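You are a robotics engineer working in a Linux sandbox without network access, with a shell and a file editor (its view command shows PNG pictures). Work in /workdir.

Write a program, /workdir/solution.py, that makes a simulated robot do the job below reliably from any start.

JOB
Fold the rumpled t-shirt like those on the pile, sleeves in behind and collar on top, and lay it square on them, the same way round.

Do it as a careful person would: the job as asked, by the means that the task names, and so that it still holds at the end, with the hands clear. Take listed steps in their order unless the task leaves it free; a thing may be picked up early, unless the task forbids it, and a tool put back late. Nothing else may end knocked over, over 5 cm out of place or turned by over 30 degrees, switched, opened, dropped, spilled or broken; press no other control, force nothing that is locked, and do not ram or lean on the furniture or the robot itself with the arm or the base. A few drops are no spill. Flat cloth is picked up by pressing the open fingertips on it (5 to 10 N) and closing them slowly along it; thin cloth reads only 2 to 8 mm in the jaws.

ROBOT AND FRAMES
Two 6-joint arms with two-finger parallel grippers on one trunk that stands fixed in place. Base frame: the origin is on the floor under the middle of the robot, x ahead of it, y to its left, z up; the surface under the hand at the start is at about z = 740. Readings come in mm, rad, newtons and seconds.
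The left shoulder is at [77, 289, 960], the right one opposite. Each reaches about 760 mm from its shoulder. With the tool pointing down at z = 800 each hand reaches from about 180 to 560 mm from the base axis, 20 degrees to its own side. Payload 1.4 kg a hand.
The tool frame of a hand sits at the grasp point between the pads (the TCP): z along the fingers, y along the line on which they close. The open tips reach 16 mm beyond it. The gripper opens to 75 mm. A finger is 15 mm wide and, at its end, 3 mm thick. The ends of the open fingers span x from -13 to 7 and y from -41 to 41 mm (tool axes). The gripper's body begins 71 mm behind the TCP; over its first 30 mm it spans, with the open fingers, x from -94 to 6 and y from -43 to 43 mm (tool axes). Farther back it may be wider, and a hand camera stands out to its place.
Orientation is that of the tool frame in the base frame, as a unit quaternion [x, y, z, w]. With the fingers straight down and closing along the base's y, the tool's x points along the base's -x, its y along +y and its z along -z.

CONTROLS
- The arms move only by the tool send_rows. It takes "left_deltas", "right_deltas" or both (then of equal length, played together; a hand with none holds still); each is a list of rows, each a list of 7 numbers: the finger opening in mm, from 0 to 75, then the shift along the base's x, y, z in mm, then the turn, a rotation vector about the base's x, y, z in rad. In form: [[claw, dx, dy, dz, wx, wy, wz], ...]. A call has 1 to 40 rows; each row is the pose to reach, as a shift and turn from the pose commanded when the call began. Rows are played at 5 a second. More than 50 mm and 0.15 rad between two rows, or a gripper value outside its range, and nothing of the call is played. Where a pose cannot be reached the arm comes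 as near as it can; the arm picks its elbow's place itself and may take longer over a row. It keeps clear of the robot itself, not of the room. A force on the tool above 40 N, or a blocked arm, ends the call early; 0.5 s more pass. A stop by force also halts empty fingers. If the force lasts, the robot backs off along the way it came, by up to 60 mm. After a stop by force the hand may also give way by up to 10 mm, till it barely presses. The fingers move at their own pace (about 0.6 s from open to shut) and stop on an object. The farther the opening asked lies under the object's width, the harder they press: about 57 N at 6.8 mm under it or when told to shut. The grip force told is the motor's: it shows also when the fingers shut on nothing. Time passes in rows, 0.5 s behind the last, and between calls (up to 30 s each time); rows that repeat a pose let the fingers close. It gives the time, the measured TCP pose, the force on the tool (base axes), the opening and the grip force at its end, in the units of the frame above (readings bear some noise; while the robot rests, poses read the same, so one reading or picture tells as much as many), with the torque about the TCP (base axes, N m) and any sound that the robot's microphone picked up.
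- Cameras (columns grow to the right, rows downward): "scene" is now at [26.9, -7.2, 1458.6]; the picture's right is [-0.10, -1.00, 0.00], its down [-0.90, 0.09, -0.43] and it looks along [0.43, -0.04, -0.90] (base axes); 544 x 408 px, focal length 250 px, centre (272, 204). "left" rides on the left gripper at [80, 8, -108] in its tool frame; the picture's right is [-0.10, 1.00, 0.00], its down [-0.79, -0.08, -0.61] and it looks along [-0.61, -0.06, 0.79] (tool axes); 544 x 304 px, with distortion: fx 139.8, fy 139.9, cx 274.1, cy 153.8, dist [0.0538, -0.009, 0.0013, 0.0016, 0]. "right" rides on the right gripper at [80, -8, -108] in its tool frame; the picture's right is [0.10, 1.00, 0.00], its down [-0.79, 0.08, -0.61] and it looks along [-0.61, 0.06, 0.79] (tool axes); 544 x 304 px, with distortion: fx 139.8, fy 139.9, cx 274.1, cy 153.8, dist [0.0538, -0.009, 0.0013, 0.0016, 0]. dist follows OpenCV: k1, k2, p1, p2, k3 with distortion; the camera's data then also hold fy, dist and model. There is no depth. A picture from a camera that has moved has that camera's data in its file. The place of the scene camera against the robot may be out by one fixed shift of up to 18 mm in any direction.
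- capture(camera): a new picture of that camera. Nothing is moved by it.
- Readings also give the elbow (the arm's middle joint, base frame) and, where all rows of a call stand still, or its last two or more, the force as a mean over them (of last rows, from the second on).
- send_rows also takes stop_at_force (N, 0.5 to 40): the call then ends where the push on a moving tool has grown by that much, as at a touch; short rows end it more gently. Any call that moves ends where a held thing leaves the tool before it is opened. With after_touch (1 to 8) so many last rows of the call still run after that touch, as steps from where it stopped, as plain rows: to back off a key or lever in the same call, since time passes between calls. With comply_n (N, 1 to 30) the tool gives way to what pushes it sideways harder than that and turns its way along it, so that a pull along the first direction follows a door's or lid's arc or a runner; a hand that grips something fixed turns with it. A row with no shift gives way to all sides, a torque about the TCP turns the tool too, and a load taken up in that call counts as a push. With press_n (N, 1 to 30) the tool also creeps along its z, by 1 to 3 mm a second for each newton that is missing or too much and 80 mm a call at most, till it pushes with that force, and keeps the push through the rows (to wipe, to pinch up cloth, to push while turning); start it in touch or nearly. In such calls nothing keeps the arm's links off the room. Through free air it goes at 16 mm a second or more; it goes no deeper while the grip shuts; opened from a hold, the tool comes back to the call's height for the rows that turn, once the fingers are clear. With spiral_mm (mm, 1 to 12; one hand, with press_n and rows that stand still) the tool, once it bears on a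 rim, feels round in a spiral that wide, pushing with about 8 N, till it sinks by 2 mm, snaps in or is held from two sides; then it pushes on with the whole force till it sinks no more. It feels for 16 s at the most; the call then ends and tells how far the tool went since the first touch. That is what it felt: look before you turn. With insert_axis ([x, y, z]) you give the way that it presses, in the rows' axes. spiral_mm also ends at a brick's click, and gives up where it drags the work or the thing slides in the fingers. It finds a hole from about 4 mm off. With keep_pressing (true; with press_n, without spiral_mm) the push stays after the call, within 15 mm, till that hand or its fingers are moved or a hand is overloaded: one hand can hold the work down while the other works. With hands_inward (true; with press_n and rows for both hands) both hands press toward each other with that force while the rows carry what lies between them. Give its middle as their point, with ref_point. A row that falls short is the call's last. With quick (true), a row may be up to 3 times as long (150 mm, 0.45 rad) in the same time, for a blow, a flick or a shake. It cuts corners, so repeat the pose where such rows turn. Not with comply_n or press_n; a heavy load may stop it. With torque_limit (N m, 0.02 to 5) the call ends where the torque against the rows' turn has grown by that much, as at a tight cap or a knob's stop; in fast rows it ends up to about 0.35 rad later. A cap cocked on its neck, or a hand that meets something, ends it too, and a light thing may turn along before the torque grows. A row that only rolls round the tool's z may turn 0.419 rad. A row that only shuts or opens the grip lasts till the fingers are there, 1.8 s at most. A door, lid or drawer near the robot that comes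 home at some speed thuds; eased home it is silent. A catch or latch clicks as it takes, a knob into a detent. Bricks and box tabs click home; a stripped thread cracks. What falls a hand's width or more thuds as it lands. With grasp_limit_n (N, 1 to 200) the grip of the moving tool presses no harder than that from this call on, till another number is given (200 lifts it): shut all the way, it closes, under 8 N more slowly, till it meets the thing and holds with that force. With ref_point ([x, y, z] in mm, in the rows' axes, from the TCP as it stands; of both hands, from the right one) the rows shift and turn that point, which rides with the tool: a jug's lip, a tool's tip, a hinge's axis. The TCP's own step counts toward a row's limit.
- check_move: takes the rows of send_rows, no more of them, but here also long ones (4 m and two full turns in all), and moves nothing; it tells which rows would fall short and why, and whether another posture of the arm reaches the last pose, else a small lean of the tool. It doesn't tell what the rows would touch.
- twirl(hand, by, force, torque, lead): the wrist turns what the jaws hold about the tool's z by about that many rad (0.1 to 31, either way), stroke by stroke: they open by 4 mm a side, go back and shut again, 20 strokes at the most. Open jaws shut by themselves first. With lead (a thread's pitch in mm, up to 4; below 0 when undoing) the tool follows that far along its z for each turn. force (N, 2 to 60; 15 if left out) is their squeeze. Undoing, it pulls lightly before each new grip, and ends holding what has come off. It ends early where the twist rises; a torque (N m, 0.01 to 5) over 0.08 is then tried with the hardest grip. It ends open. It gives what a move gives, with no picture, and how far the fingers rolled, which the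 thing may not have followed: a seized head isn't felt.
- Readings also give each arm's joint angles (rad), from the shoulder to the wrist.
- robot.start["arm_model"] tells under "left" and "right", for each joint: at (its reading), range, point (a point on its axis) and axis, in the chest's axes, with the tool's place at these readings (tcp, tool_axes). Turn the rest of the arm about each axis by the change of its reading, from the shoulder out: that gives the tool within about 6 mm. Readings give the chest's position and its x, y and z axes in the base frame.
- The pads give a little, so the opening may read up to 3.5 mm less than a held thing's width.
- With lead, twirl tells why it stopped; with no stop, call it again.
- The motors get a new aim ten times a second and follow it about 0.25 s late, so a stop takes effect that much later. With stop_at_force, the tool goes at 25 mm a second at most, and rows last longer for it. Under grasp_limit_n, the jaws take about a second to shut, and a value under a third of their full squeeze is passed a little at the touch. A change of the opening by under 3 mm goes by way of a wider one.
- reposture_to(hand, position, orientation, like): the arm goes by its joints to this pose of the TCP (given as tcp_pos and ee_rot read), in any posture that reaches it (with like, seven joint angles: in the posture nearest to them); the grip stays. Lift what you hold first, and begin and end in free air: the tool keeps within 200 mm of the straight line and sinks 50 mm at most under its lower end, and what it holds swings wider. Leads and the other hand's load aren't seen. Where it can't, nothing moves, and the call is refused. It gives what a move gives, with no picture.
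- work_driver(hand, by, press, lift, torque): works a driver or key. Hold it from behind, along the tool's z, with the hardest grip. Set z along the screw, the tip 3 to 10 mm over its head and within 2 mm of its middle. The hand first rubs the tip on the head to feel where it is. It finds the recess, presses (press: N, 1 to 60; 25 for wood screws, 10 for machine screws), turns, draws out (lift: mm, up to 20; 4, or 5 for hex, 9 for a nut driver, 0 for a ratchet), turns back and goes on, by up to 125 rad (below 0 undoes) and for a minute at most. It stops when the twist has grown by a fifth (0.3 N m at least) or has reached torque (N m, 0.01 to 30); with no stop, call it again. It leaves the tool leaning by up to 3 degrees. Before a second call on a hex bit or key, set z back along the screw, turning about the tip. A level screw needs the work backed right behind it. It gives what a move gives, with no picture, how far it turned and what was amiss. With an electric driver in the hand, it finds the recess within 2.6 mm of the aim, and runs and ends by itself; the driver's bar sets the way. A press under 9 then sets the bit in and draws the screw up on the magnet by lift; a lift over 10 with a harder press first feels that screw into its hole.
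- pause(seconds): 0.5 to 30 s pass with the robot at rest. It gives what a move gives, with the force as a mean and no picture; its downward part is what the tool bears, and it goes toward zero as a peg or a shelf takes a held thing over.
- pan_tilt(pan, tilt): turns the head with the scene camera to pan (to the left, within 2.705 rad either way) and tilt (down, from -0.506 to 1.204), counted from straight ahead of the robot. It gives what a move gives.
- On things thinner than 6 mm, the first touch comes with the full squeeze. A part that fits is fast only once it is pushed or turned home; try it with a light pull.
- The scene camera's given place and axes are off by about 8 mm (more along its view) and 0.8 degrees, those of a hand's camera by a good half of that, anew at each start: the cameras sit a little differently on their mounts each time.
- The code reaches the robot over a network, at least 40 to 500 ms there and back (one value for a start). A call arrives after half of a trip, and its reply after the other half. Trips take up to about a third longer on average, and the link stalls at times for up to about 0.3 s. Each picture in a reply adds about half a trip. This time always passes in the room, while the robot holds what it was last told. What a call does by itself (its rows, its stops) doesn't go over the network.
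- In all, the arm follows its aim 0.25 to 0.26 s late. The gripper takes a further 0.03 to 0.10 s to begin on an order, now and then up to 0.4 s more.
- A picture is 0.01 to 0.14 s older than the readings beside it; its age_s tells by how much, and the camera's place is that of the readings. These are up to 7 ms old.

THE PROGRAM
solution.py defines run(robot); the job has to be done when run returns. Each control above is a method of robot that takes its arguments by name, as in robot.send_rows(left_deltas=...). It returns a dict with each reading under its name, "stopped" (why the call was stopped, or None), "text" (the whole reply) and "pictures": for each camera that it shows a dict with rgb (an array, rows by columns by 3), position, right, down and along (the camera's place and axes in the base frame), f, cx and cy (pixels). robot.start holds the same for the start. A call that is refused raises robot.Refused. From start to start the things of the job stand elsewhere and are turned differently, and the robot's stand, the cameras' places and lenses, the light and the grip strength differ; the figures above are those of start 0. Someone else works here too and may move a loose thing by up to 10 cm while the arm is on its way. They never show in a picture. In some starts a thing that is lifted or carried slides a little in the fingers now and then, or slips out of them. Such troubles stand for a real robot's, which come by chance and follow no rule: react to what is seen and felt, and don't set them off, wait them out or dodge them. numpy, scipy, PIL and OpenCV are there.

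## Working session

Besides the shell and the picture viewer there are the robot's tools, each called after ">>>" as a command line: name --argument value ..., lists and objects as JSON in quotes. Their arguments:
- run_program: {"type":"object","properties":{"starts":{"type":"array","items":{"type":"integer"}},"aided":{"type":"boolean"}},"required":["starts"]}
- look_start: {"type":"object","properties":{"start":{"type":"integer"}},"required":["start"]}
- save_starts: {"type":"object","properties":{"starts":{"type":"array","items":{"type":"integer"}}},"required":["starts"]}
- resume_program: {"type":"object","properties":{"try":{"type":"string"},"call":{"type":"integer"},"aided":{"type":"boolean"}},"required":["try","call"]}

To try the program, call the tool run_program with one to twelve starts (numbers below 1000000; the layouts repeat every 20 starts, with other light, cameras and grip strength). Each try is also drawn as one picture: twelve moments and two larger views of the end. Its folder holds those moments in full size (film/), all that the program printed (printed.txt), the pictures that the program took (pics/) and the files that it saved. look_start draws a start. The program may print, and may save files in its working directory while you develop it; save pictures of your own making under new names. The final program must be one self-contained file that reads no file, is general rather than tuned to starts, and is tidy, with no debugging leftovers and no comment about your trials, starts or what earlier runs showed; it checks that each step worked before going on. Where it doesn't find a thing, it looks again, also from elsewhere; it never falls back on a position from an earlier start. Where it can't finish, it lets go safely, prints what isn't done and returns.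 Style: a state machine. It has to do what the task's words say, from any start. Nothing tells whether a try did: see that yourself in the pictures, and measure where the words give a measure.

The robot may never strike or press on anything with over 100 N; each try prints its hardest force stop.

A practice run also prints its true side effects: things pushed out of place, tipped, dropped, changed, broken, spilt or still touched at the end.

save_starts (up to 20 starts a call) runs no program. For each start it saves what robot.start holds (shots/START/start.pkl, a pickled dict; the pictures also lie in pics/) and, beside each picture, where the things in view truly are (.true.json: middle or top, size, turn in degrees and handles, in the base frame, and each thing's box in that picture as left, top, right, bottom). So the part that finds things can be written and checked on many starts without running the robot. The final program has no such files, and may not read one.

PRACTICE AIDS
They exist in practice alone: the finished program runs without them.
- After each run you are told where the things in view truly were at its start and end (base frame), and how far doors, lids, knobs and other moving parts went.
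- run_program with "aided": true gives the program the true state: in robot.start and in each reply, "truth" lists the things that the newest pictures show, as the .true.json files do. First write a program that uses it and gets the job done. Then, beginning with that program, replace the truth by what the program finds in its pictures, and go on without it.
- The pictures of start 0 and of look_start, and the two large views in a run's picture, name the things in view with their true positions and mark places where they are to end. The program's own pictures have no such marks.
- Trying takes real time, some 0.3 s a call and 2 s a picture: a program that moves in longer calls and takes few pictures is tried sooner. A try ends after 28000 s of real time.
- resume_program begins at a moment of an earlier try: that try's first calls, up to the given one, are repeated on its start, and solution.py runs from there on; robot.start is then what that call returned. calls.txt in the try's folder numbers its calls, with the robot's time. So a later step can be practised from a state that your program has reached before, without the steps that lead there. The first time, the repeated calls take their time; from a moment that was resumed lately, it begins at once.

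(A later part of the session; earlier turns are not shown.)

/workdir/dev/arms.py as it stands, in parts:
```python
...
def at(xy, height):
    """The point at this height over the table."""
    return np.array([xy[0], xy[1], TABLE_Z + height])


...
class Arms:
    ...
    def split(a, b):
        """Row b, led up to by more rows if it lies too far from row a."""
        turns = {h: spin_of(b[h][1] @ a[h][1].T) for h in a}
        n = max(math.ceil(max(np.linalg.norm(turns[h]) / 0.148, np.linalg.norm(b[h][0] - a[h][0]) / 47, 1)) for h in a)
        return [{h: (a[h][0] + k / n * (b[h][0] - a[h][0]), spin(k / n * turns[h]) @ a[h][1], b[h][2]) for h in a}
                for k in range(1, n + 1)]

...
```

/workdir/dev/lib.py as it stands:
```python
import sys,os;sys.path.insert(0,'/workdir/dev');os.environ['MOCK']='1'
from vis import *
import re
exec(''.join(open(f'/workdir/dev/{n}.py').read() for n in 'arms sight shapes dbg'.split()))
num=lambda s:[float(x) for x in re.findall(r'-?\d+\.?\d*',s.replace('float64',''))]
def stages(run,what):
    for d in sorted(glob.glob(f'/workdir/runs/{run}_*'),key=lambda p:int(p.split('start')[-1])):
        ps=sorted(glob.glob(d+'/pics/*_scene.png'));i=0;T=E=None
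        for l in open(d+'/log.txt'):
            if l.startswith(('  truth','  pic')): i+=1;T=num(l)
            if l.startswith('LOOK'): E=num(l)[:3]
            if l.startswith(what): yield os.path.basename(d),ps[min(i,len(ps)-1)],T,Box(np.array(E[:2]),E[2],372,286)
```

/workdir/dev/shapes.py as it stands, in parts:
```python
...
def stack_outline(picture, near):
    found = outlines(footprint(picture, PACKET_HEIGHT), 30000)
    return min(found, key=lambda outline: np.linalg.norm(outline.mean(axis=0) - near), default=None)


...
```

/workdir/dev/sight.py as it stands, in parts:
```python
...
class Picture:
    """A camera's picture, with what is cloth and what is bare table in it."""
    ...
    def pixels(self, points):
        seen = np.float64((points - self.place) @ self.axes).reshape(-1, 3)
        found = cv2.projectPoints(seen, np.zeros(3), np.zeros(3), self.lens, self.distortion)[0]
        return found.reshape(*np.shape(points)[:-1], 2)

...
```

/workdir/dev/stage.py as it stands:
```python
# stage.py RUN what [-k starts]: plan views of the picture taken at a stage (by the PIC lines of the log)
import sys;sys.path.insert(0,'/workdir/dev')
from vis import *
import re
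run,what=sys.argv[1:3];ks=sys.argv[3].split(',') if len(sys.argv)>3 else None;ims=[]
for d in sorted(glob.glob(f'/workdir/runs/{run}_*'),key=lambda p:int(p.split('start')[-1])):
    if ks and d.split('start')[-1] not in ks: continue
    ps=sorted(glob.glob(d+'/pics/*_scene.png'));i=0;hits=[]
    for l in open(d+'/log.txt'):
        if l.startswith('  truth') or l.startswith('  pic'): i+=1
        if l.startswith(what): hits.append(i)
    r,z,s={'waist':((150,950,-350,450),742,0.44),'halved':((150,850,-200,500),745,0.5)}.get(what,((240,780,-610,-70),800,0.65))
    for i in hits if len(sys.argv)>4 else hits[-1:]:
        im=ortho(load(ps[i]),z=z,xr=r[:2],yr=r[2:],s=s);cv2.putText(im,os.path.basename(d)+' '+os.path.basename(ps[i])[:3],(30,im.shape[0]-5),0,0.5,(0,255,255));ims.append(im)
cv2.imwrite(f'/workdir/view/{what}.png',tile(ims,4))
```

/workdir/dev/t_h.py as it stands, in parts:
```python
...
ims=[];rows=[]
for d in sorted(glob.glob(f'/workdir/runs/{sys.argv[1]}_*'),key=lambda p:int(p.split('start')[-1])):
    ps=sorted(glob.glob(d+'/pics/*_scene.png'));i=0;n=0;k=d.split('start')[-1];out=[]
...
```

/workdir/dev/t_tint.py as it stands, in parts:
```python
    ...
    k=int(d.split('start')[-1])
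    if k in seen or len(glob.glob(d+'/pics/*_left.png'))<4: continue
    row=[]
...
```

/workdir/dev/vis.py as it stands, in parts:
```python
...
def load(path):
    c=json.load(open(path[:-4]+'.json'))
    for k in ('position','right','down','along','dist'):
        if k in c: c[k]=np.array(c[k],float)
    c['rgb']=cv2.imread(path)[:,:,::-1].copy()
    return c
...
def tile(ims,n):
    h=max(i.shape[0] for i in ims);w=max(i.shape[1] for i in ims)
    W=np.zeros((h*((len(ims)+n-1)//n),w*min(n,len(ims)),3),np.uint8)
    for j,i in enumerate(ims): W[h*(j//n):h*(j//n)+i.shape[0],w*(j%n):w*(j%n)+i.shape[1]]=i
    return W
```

```bash
cd /workdir; cp dev/job.py dev/job037.py; python3 dev/lay.py 037 1; python3 dev/stage.py 037 FINAL; python3 dev/stage.py 037 halved; python3 dev/t_hem.py 037
```

```text
124 3 pf 165 L 390,-20 pf 165 L 390,-18 
   held L -178,205 R -20,34 6.5 neck 154,-11 far -9,-14 bey -32,-6,-9,8 cr 8 sh 17,-9 fs 147 lag 15 
   held L -175,-125 R 59,-118 6.0 neck 146,-1 far 2,0 bey -35,4,-6,3 cr 8 sh 10,-6 fs 143 lag 15 
   FINAL neck 146,-1 hem 40,10 72,-49 slv 26,-174 9,-27 top 829 corn -194,-134 -212,127 132,139 133,-107 far 2,0 bey -35,4,-4,16 cr 8 sh 9,-5 
125 16 pf 159 L 374,-18 pf 159 L 373,-16 
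   held L -170,-123 R 72,-112 6.3 neck 151,37 far -3,2 bey -20,3,177,3 cr 6 sh 4,17 fs 153 lag 15 
   held L -160,-124 R 82,-113 6.2 neck 159,40 far 4,11 bey -11,12,171,4 cr 6 sh 11,17 fs 165 lag 15 
   held L -151,-121 R 87,-112 6.0 neck 164,44 far -2,12 bey -3,13,164,4 cr 7 sh 14,18 fs 170 lag 20 
   held L -148,-119 R 90,-114 6.0 neck 164,44 far -2,11 bey -3,14,162,5 cr 7 sh 20,19 fs 168 lag 25 
   held L -153,-123 R 88,-117 6.0 neck 159,42 far -9,10 bey -6,11,167,4 cr 7 sh 13,16 fs 157 lag 25 
   FINAL neck 159,43 hem 68,17 91,-59 slv 51,14 11,-29 top 825 corn -158,-142 -211,112 135,-126 149,143 far -13,7 bey -13,8,9,3 cr 5 sh 8,10 
126 2 pf 145 L 369,18 pf 144 L 369,18 left held thing left the tool; the commanded  left held thing left the tool; the commanded  
   held L -162,-123 R 85,-117 4.6 neck 161,-28 far 16,15 bey -18,18,-6,0 cr 5 sh 5,-21 fs 155 lag 15 
   held L -153,-122 R 95,-118 4.6 neck 171,-27 far 0,1 bey -10,1,-7,1 cr 6 sh 19,-21 fs 166 lag 15 early
   FINAL neck 173,-26 hem 156,101 60,72 slv 39,101 42,-31 top 812 corn -151,144 -180,-124 155,134 168,-126 far 1,1 bey -9,2,-6,0 cr 6 sh 18,-20 
127 12 pf 139 L 351,8 pf 138 L 350,10 right held thing left the tool; the commanded right held thing left the tool; the commanded 
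   held L -168,-126 R 74,-119 5.1 neck 138,-19 far -1,0 bey -14,4,-6,2 cr 9 sh -5,-25 fs 129 lag 15 
   held L -146,-126 R 95,-118 4.8 neck 162,-16 far 4,10 bey 4,10,-2,3 cr 10 sh 18,-23 fs 152 lag 15 
   FINAL neck 165,-13 hem 135,74 120,-3 slv 60,78 17,-20 top 820 corn -164,-136 -172,134 146,145 151,-145 far 2,6 bey -21,7,-8,0 cr 12 sh 17,-21 
128 16 pf 145 L 370,4 pf 145 L 370,4 pf 145 L 370,4 pf 145 L 370,4 
   held L -163,-126 R 99,-128 5.8 neck 169,-3 far -10,-10 bey 1,-5,4,16 cr 5 sh 4,6 fs 168 lag 15 
   held L -145,-118 R 116,-120 5.4 neck 176,9 far -10,-8 bey 21,-7,4,8 cr 7 sh 25,9 fs 173 lag 29 
   held L -154,-117 R 107,-118 5.4 neck 170,14 far -2,-3 bey 13,0,1,8 cr 7 sh 13,10 fs 170 lag 29 
   FINAL neck 173,18 hem 120,-1 129,-80 slv 36,15 5,-48 top 833 corn -166,-134 -170,120 145,118 147,-138 far -9,-5 bey -7,-4,-5,6 cr 6 sh 4,2 
129 9 pf 154 L 354,28 pf 154 L 354,28 
   held L -146,-133 R 94,-114 5.7 neck 167,-9 far -22,2 bey 2,3,-6,4 cr 10 sh 35,-13 fs 177 lag 15 
   held L -167,-132 R 74,-116 5.5 neck 148,-7 far -14,10 bey -20,12,-5,5 cr 6 sh 6,-17 fs 142 lag 15 
   held L -157,-132 R 84,-114 5.5 neck 159,-7 far -9,13 bey -8,14,-5,4 cr 8 sh 16,-16 fs 155 lag 15 
   FINAL neck 157,-7 hem 124,60 105,-24 slv 71,43 51,-3 top 842 corn -156,110 -186,-115 123,-155 138,144 far -11,12 bey -20,12,-4,11 cr 7 sh 10,-16 
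130 10 pf 149 L 365,2 pf 149 L 365,2 pf 149 L 365,2 
   held L -183,-128 R 63,-120 5.0 neck 125,-1 far -16,-18 bey -47,-13,10,-4 cr 11 sh -17,-10 fs 118 lag 15 
   held L -150,-128 R 96,-117 5.0 neck 156,5 far -1,-7 bey -20,1,-9,-5 cr 10 sh 6,-18 fs 125 lag 15 
   held L -145,-128 R 101,-116 5.0 neck 161,5 far -1,1 bey -13,4,-9,-4 cr 11 sh 9,-20 fs 132 lag 15 
   FINAL neck 163,7 hem 48,85 69,8 slv 59,64 -26,-10 top 841 corn -139,-162 -174,111 121,143 169,-126 far 0,1 bey -11,5,-9,1 cr 13 sh 9,-16 
131 1 NOTE ["left hand out of reach, approached as  pf 148 L 376,-16 pf 147 L 375,-16 
   held L -160,-123 R 87,-117 5.3 neck 159,-8 far 4,3 bey -7,10,-8,1 cr 8 sh 8,-5 fs 162 lag 15 
   FINAL neck 159,-5 hem 101,29 107,-34 slv 20,61 14,-7 top 839 corn -161,127 -178,-132 131,134 136,-137 far 5,3 bey -9,10,-6,1 cr 9 sh 6,-2 
132 3 pf 148 L 372,-4 pf 148 L 372,-4 
   held L -165,-121 R 84,-119 6.1 neck 160,-17 far 7,6 bey -3,9,-9,0 cr 4 sh 1,-9 fs 161 lag 15 
   held L -147,-123 R 104,-120 5.7 neck 172,-11 far 2,-1 bey 3,3,-8,1 cr 6 sh 16,-9 fs 167 lag 25 
   FINAL neck 174,-8 hem 120,28 137,-39 slv 49,72 7,-38 top 824 corn -168,-126 -168,135 143,129 157,-143 far 2,-1 bey 0,3,-7,0 cr 6 sh 15,-9 
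133 19 pf 160 L 388,-10 pf 160 L 388,-10 right held thing left the tool; the commanded right held thing left the tool; the commanded 
   held L -166,-124 R 76,-117 6.2 neck 158,-17 far 8,6 bey -17,9,-3,3 cr 9 sh 12,-20 fs 147 lag 15 
   FINAL neck 158,-16 hem 78,44 104,-49 slv 52,37 8,-8 top 816 corn -188,-140 -203,132 139,-151 139,142 far 8,5 bey -20,9,-2,12 cr 10 sh 10,-18 
134 2 pf 152 L 363,0 pf 152 L 363,2 
   held L -173,-123 R 84,-122 6.3 neck 149,-29 far 1,-12 bey -20,3,-8,1 cr 10 sh 4,-18 fs 138 lag 15 
   held L -161,-122 R 98,-121 5.9 neck 161,-25 far 7,-6 bey -7,8,-9,0 cr 12 sh 16,-19 fs 161 lag 15 
   FINAL neck 164,-19 hem 83,44 118,-41 slv 38,68 27,-22 top 833 corn -174,-135 -177,134 138,-151 160,113 far 4,-5 bey -16,5,-7,1 cr 12 sh 13,-20 
135 15 pf 152 L 378,2 pf 152 L 378,2 
   held L -173,-126 R 86,-118 5.5 neck 152,-6 far 10,-1 bey -13,11,1,5 cr 11 sh 7,-10 fs 141 lag 15 
   held L -165,-126 R 95,-118 5.5 neck 161,-3 far 6,-3 bey -6,7,-1,6 cr 10 sh 14,-9 fs 149 lag 15 
   FINAL neck 162,0 hem 88,44 90,-12 slv 40,75 -1,-38 top 832 corn -174,-144 -187,114 141,134 154,-138 far 4,-7 bey -13,4,-5,3 cr 10 sh 14,-7 
37_start124 pf 165 L  390, -18 ahead  286, 428, -51 hemfar  114, 273 hemnear  142,-147 neck  231,  65 pinch -104, -38  112, -63 [7.0] final hem   72, -49 neck  146,  -1
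37_start125 pf 159 L  373, -16 ahead  280, 420, -14 hemfar  274, 197 hemnear  284,-226 neck  363,   1 pinch   31,-131  251,-163 [6.6] final hem   91, -59 neck  159,  43
37_start126 pf 144 L  369,  18 ahead  263, 396,  18 hemfar  300, 137 hemnear  270,-297 neck  349,  11 pinch   33,-130  259,-101 [5.2] final hem   60,  72 neck  173, -26
37_start127 pf 138 L  350,  10 ahead  277, 416, -16 hemfar  280, 184 hemnear  291,-263 neck  309, -11 pinch   28,-131  248,-134 [7.7] final hem  120,  -3 neck  165, -13
37_start128 pf 145 L  370,   4 ahead  287, 430, -47 hemfar  289, 192 hemnear  306,-219 neck  357,  10 pinch   32,-152  277,-150 [5.8] final hem  129, -80 neck  173,  18
37_start129 pf 154 L  354,  28 ahead  282, 424, -32 hemfar  236, 145 hemnear  303,-250 neck  344,  20 pinch   42,-117  283,-136 [5.9] final hem  105, -24 neck  157,  -7
37_start130 pf 149 L  365,   2 ahead  272, 409,  14 hemfar  262, 159 hemnear  266,-256 neck  343,  -5 pinch   22,-137  232,-132 [4.3, 5.0] final hem   69,   8 neck  163,   7
37_start131 pf 147 L  375, -16 ahead  283, 424, -42 hemfar  288, 183 hemnear  296,-246 neck  359, -18 pinch   34,-129  268,-153 [5.6] final hem  107, -34 neck  159,  -5
37_start132 pf 148 L  372,  -4 ahead  283, 424, -19 hemfar  176, 286 hemnear  179,-158 neck  232,  76 pinch  -91, -40  143, -56 [6.7] final hem  137, -39 neck  174,  -8
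37_start133 pf 160 L  388, -10 ahead  280, 420, -17 hemfar  293, 215 hemnear  302,-246 neck  372, -12 pinch   42,-130  270,-150 [6.5] final hem  104, -49 neck  158, -16
37_start134 pf 152 L  363,   2 ahead  277, 416, -34 hemfar  235, 194 hemnear  293,-241 neck  341, -15 pinch   25,-130  267,-142 [7.0] final hem  118, -41 neck  164, -19
37_start135 pf 152 L  378,   2 ahead  276, 415,   2 hemfar  269, 170 hemnear  290,-245 neck  362,  -8 pinch   25,-138  266,-141 [5.9] final hem   90, -12 neck  162,   0
```

View /workdir/view/FINAL.png

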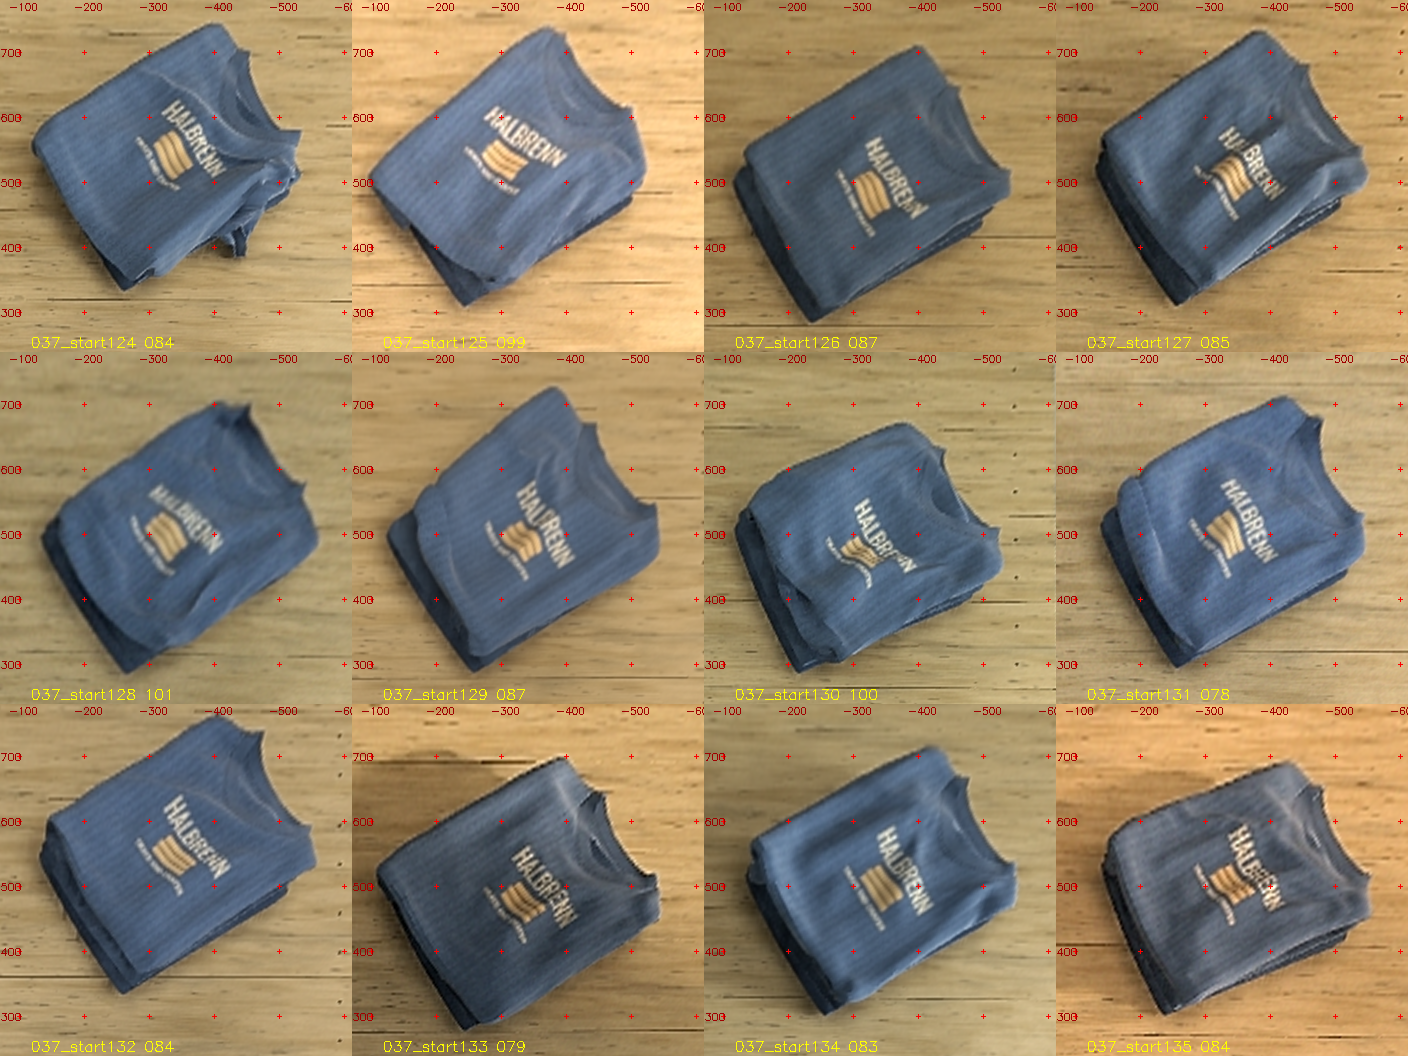

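```bash
cd /workdir && cat dev/hands.py dev/last.py dev/stage.py; ls runs/037_start124/film runs/037_start124/pics | tr '\n' ' '; python3 dev/hands.py 037 right -1
```

```text
# hands.py RUN cam index [starts]: the index-th (from the end) picture of a hand camera
import sys;sys.path.insert(0,'/workdir/dev')
from vis import *
run,cam,i=sys.argv[1:4];ks=sys.argv[4].split(',') if len(sys.argv)>4 else None;ims=[]
for d in sorted(glob.glob(f'/workdir/runs/{run}_*'),key=lambda p:int(p.split('start')[-1])):
    if ks and d.split('start')[-1] not in ks: continue
    p=sorted(glob.glob(d+f'/pics/*_{cam}.png'))[int(i)];im=cv2.imread(p)[:250,72:472].copy() if cam!='scene' else cv2.imread(p)[30:330,120:520].copy()
    cv2.putText(im,os.path.basename(d),(5,15),0,0.5,(0,255,255));ims.append(im)
cv2.imwrite('/workdir/view/hands.png',tile(ims,4))
import sys;sys.path.insert(0,'/workdir/dev')
from vis import *
import argparse
ap=argparse.ArgumentParser();ap.add_argument('run');ap.add_argument('-i',default='-1');ap.add_argument('-n',type=int,default=3);ap.add_argument('-s',type=float,default=0.45);ap.add_argument('-r',default='100,950,-450,650');ap.add_argument('-z',type=float,default=742);ap.add_argument('-c',default='scene');ap.add_argument('--raw',action='store_true');ap.add_argument('-k',default='')
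a=ap.parse_args();r=list(map(int,a.r.split(',')));ims=[]
for d in sorted(sum([glob.glob(f'/workdir/runs/{x}_*') for x in a.run.split(',')],[]),key=lambda p:(os.path.basename(p)[:3],int(p.split('start')[-1].split('_')[0]))):
    if a.k and d.split('start')[-1] not in a.k.split(','): continue
    ps=sorted(glob.glob(d+f'/pics/*_{a.c}.png'))
    for i in a.i.split(','):
        try: p=ps[int(i)]
        except IndexError: ims.append(np.zeros((9,9,3),np.uint8));continue
        im=cv2.resize(cv2.imread(p),None,fx=a.s,fy=a.s,interpolation=cv2.INTER_AREA) if a.raw else ortho(load(p),z=a.z,xr=r[:2],yr=r[2:],s=a.s)
        cv2.putText(im,os.path.basename(d)+' '+os.path.basename(p)[:3],(30,im.shape[0]-5),0,0.5,(0,255,255));ims.append(im)
cv2.imwrite('/workdir/view/a.png',tile(ims,a.n))
# stage.py RUN what [-k starts]: plan views of the picture taken at a stage (by the PIC lines of the log)
import sys;sys.path.insert(0,'/workdir/dev')
from vis import *
import re
run,what=sys.argv[1:3];ks=sys.argv[3].split(',') if len(sys.argv)>3 else None;ims=[]
for d in sorted(glob.glob(f'/workdir/runs/{run}_*'),key=lambda p:int(p.split('start')[-1])):
    if ks and d.split('start')[-1] not in ks: continue
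    ps=sorted(glob.glob(d+'/pics/*_scene.png'));i=0;hits=[]
    for l in open(d+'/log.txt'):
        if l.startswith('  truth') or l.startswith('  pic'): i+=1
        if l.startswith(what): hits.append(i)
    r,z,s={'waist':((150,950,-350,450),742,0.44),'halved':((150,850,-200,500),745,0.5)}.get(what,((240,780,-610,-70),800,0.65))
    for i in hits if len(sys.argv)>4 else hits[-1:]:
        im=ortho(load(ps[i]),z=z,xr=r[:2],yr=r[2:],s=s);cv2.putText(im,os.path.basename(d)+' '+os.path.basename(ps[i])[:3],(30,im.shape[0]-5),0,0.5,(0,255,255));ims.append(im)
cv2.imwrite(f'/workdir/view/{what}.png',tile(ims,4))
runs/037_start124/film: 00_0s.png 01_11s.png 02_37s.png 03_49s.png 04_80s.png 05_91s.png 06_100s.png 07_116s.png 08_139s.png 09_163s.png 10_177s.png 11_194s.png  runs/037_start124/pics: 000_left.json 000_left.png 000_right.json 000_right.png 000_scene.json 000_scene.png 003_scene.json 003_scene.png 004_left.json 004_left.png 005_right.json 005_right.png 008_scene.json 008_scene.png 009_left.json 009_left.png 010_right.json 010_right.png 020_left.json 020_left.png 021_right.json 021_right.png 025_scene.json 025_scene.png 027_scene.json 027_scene.png 028_left.json 028_left.png 029_right.json 029_right.png 038_scene.json 038_scene.png 043_scene.json 043_scene.png 049_scene.json 049_scene.png 057_scene.json 057_scene.png 059_scene.json 059_scene.png 060_left.json 060_left.png 061_right.json 061_right.png 067_scene.json 067_scene.png 072_scene.json 072_scene.png 077_scene.json 077_scene.png 079_left.json 079_left.png 080_right.json 080_right.png 084_scene.json 084_scene.png 091_scene.json 091_scene.png 
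```

View /workdir/runs/037_start130/film.png

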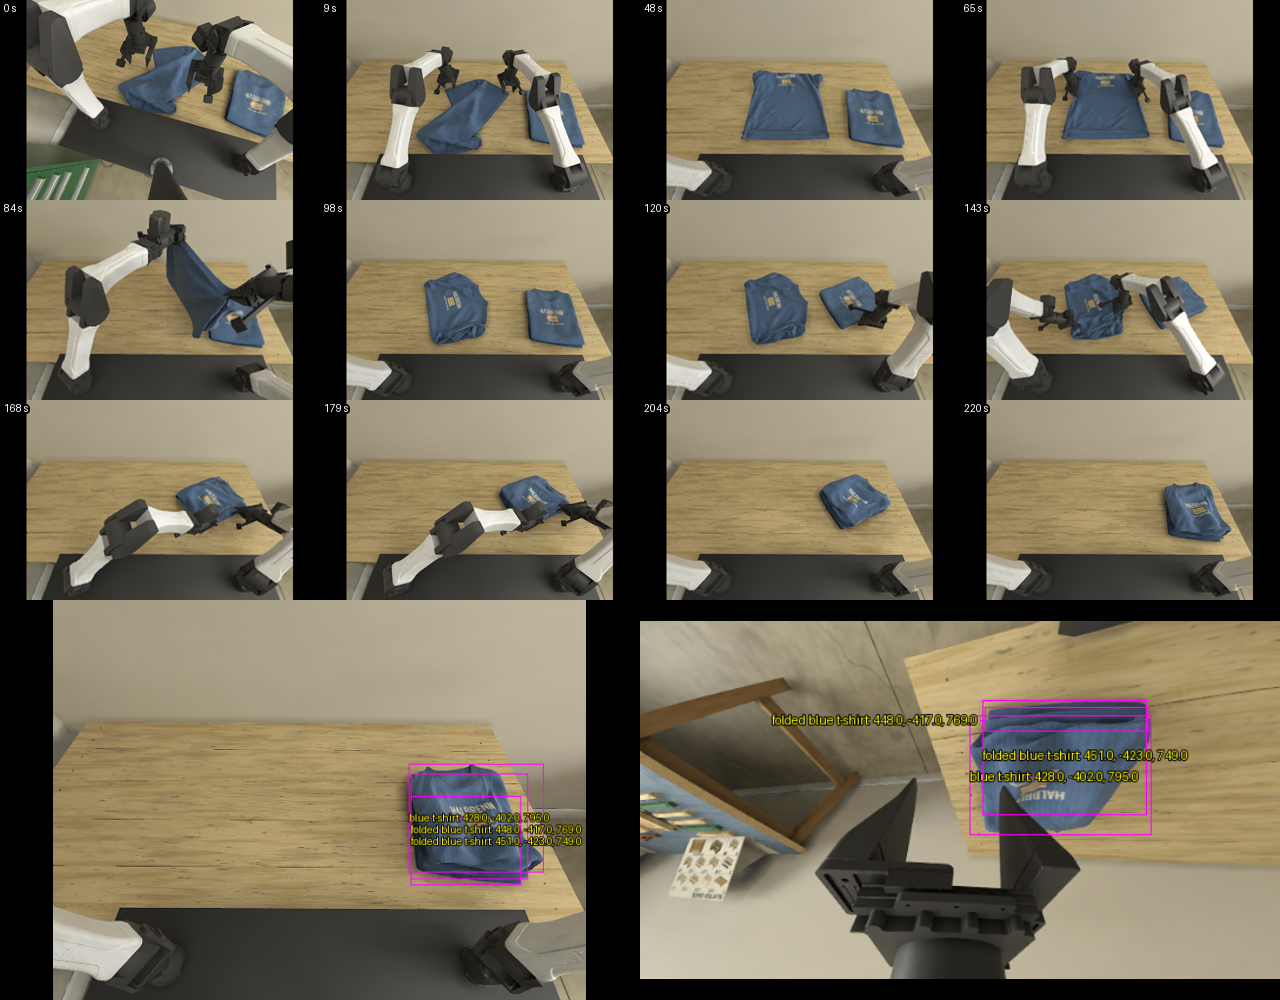

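View /workdir/view/hands.png

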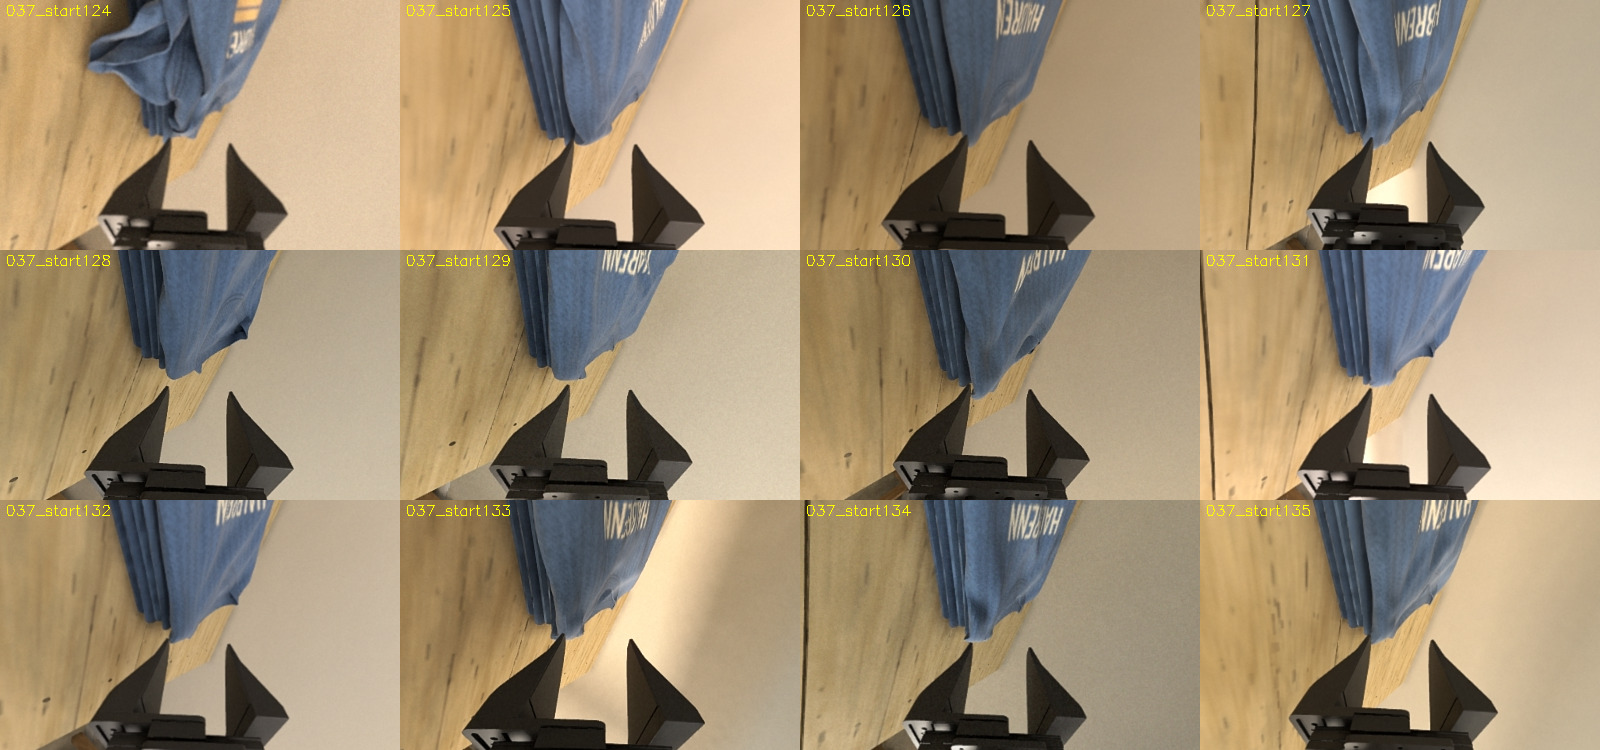

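```bash
cd /workdir && cat > dev/ends.py <<'E'
# ends.py RUN [index]: enlarged raw crops around the pile in the last scene picture
import sys;sys.path.insert(0,'/workdir/dev')
from lib import *
ims=[]
for d in sorted(glob.glob(f'/workdir/runs/{sys.argv[1]}_*'),key=lambda p:int(p.split('start')[-1])):
    p=sorted(glob.glob(d+'/pics/*_scene.png'))[int(sys.argv[2]) if len(sys.argv)>2 else -1];P=Picture(load(p));o=stack_outline(P,np.array([450,-500]))
    c=P.pixels(at(o.mean(axis=0),40)[None])[0];im=cv2.warpAffine(cv2.imread(p),np.float32([[2.3,0,185-2.3*c[0]],[0,2.3,165-2.3*c[1]]]),(380,340),flags=cv2.INTER_CUBIC)
    cv2.putText(im,os.path.basename(d),(5,15),0,0.5,(0,255,255));ims.append(im)
cv2.imwrite('/workdir/view/ends.png',tile(ims,4))
E
python3 dev/ends.py 037
```

```text
(no output)
```

View /workdir/view/ends.png

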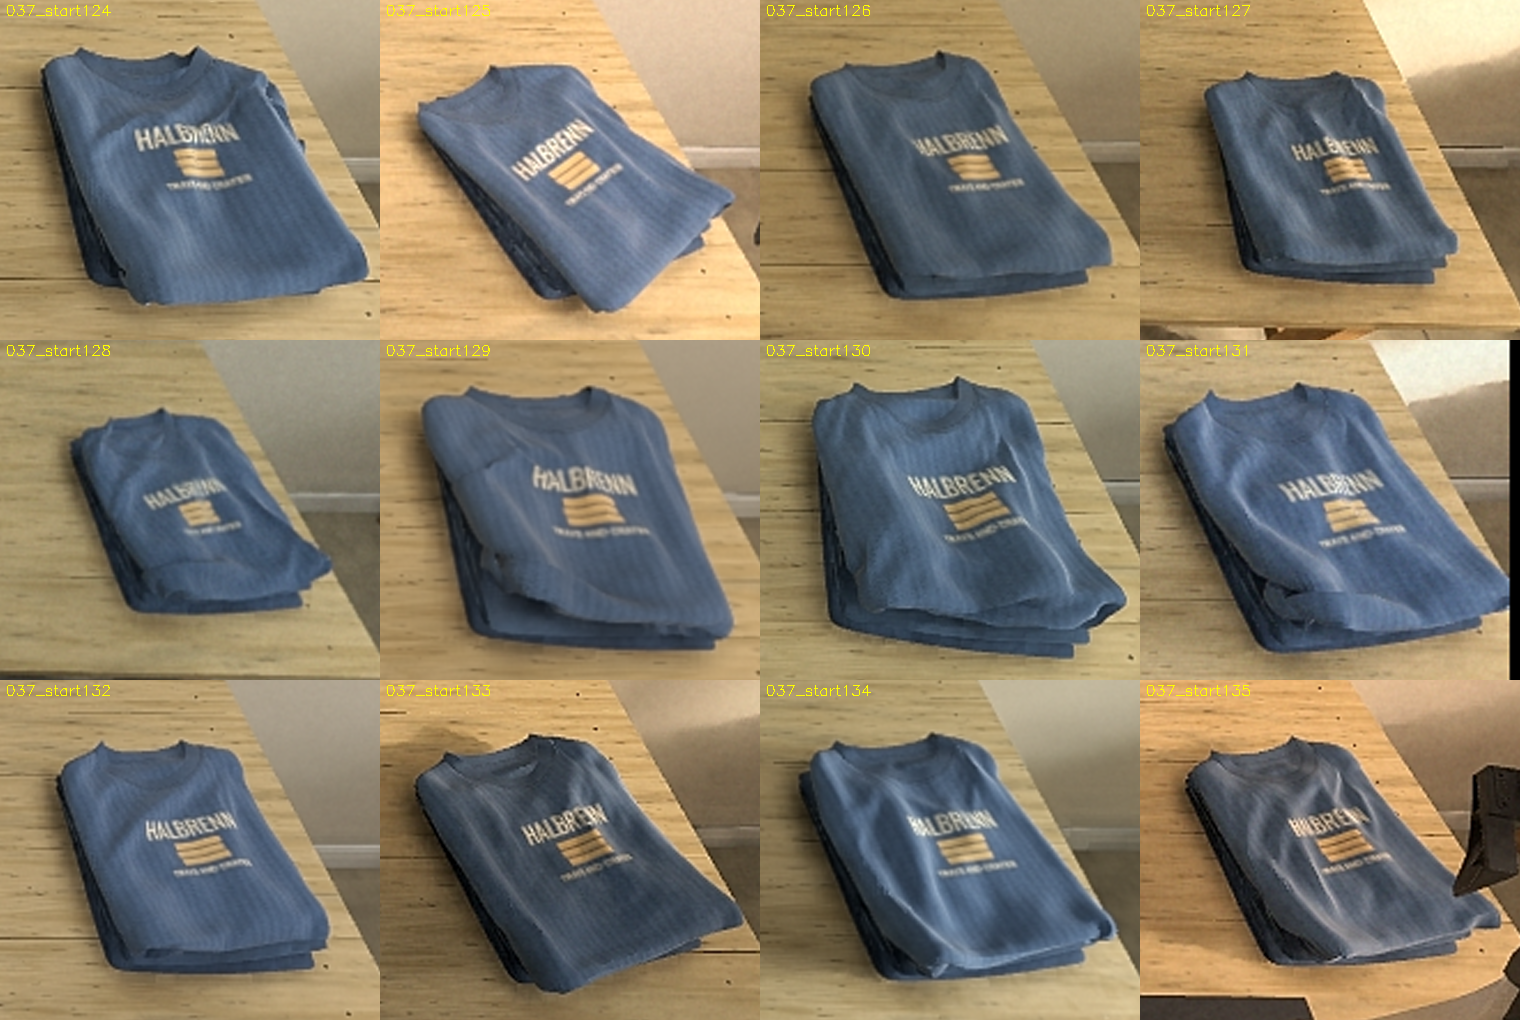

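```bash
cd /workdir && grep -n -i -E "def (pat|smooth|flatten|press|stroke|iron|tidy|wipe)|pat\(" dev/*.py | head -20; for r in 027 028 029 030 031 034 035; do d=$(ls -d runs/${r}_* | head -1); echo == $r; for e in runs/${r}_*; do head -1 $e/log.txt | cut -c1-170; done | sort -k3 | awk '{$2=""; print}' | uniq -c; done; python3 dev/stage.py 037 halved
```

```text
== 027
      1 VAR  {'path': 0, 'lin': 9, 'aside': 9, 'taut': 6, 'stop': 1}
== 028
      1 VAR  {'path': 0, 'lin': 9, 'aside': 9, 'taut': 6, 'stop': 1}
== 029
      1 VAR  {'path': 0, 'lin': 9, 'aside': 9, 'taut': 6, 'stop': 1}
== 030
      1 VAR  {'path': 0, 'lin': 9, 'aside': 9, 'taut': 6, 'stop': 1}
== 031
      1 VAR  {'path': 0, 'lin': 9, 'aside': 9, 'taut': 20, 'stop': 1, 'lays': ['close', 'close', 'low', 'wide']}
      1 VAR  {'path': 0, 'lin': 9, 'aside': 9, 'taut': 20, 'stop': 1, 'lays': ['close', 'narrow', 'close', 'shake']}
      1 VAR  {'path': 0, 'lin': 9, 'aside': 9, 'taut': 20, 'stop': 1, 'lays': ['close', 'shake', 'narrow', 'close']}
      1 VAR  {'path': 0, 'lin': 9, 'aside': 9, 'taut': 20, 'stop': 1, 'lays': ['close', 'wide', 'narrow', 'low']}
      1 VAR  {'path': 0, 'lin': 9, 'aside': 9, 'taut': 20, 'stop': 1, 'lays': ['low', 'base', 'narrow', 'shake']}
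      1 VAR  {'path': 0, 'lin': 9, 'aside': 9, 'taut': 20, 'stop': 1, 'lays': ['low', 'low', 'base', 'wide']}
      1 VAR  {'path': 0, 'lin': 9, 'aside': 9, 'taut': 20, 'stop': 1, 'lays': ['low', 'wide', 'base', 'close']}
      1 VAR  {'path': 0, 'lin': 9, 'aside': 9, 'taut': 20, 'stop': 1, 'lays': ['narrow', 'shake', 'wide', 'close']}
      1 VAR  {'path': 0, 'lin': 9, 'aside': 9, 'taut': 20, 'stop': 1, 'lays': ['wide', 'low', 'wide', 'narrow']}
      1 VAR  {'path': 0, 'lin': 9, 'aside': 9, 'taut': 20, 'stop': 1, 'lays': ['wide', 'narrow', 'close', 'shake']}
      1 VAR  {'path': 0, 'lin': 9, 'aside': 9, 'taut': 20, 'stop': 1, 'lays': ['wide', 'shake', 'narrow', 'base']}
      1 VAR  {'path': 0, 'lin': 9, 'aside': 9, 'taut': 20, 'stop': 1, 'lays': ['wide', 'shake', 'wide', 'close']}
== 034
      4 VAR  {'order': 'abcdeabc'}
      1 VAR  {'order': 'bcdeabcd'}
      1 VAR  {'order': 'cdeabcde'}
      4 VAR  {'order': 'eabcdeab'}
== 035
      1 VAR  {'order': 'Rll'}
     11 VAR  {'order': 'rRR'}
```

View /workdir/view/halved.png

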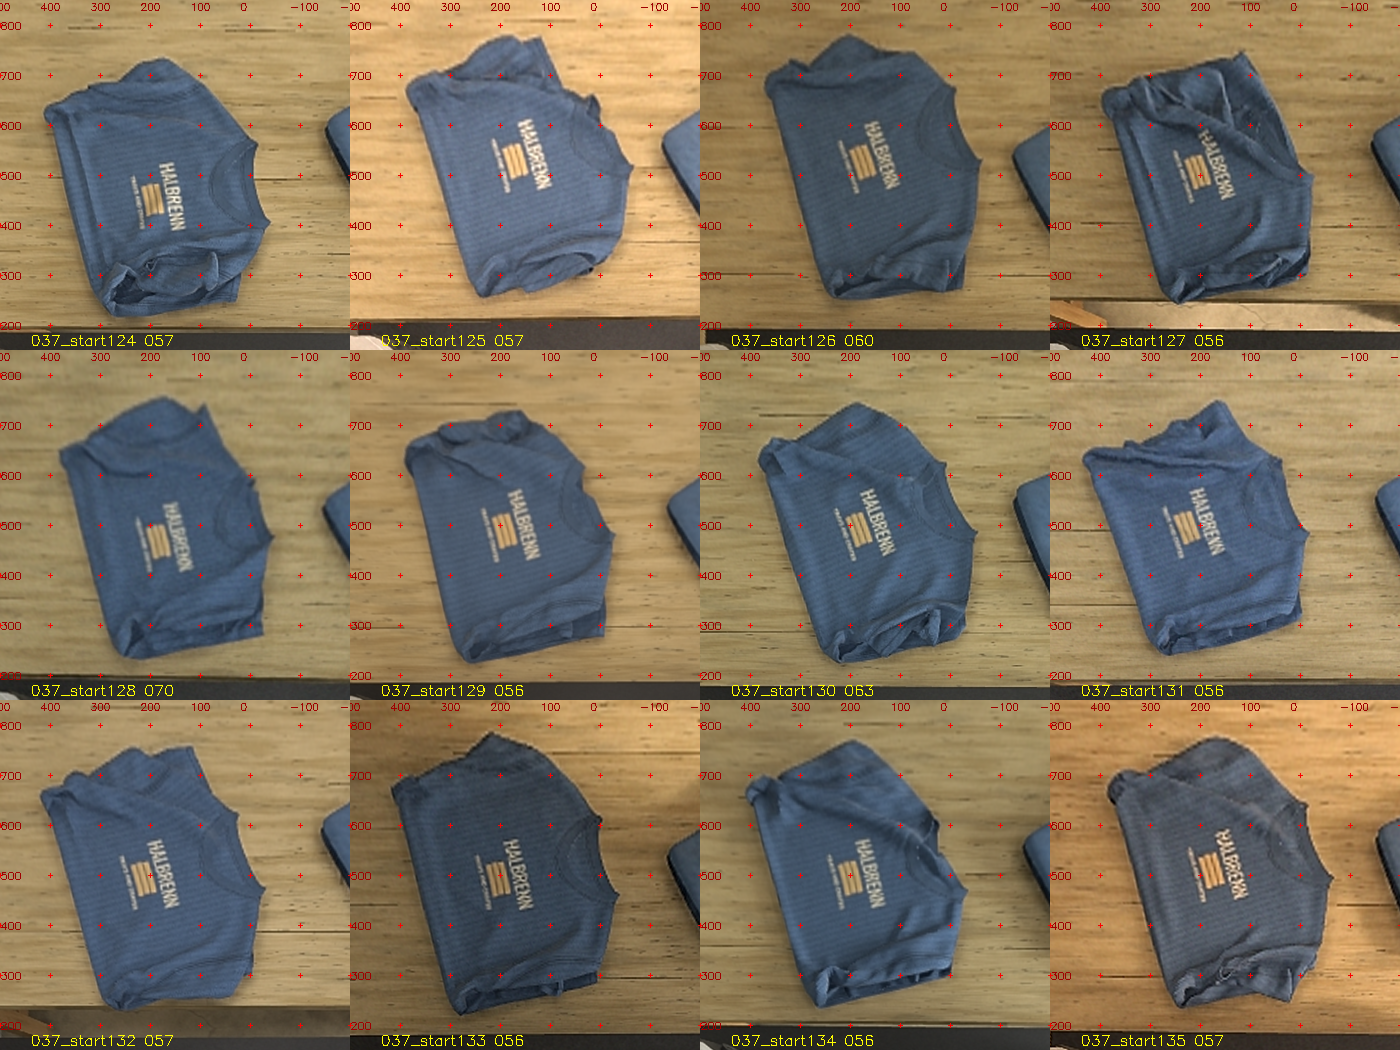

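```bash
cd /workdir && python3 - <<'E'
import sys;sys.path.insert(0,'/workdir/dev')
from vis import *
ims=[]
for d in sorted(glob.glob('/workdir/runs/037_*')):
    p=sorted(glob.glob(d+'/pics/*_left.png'))[-1];im=cv2.imread(p)
    cv2.putText(im,os.path.basename(d),(5,15),0,0.5,(0,255,255));ims.append(im)
cv2.imwrite('/workdir/view/hands.png',tile(ims,3))
E
python3 dev/ends.py 037 -2
```

```text
(no output)
```

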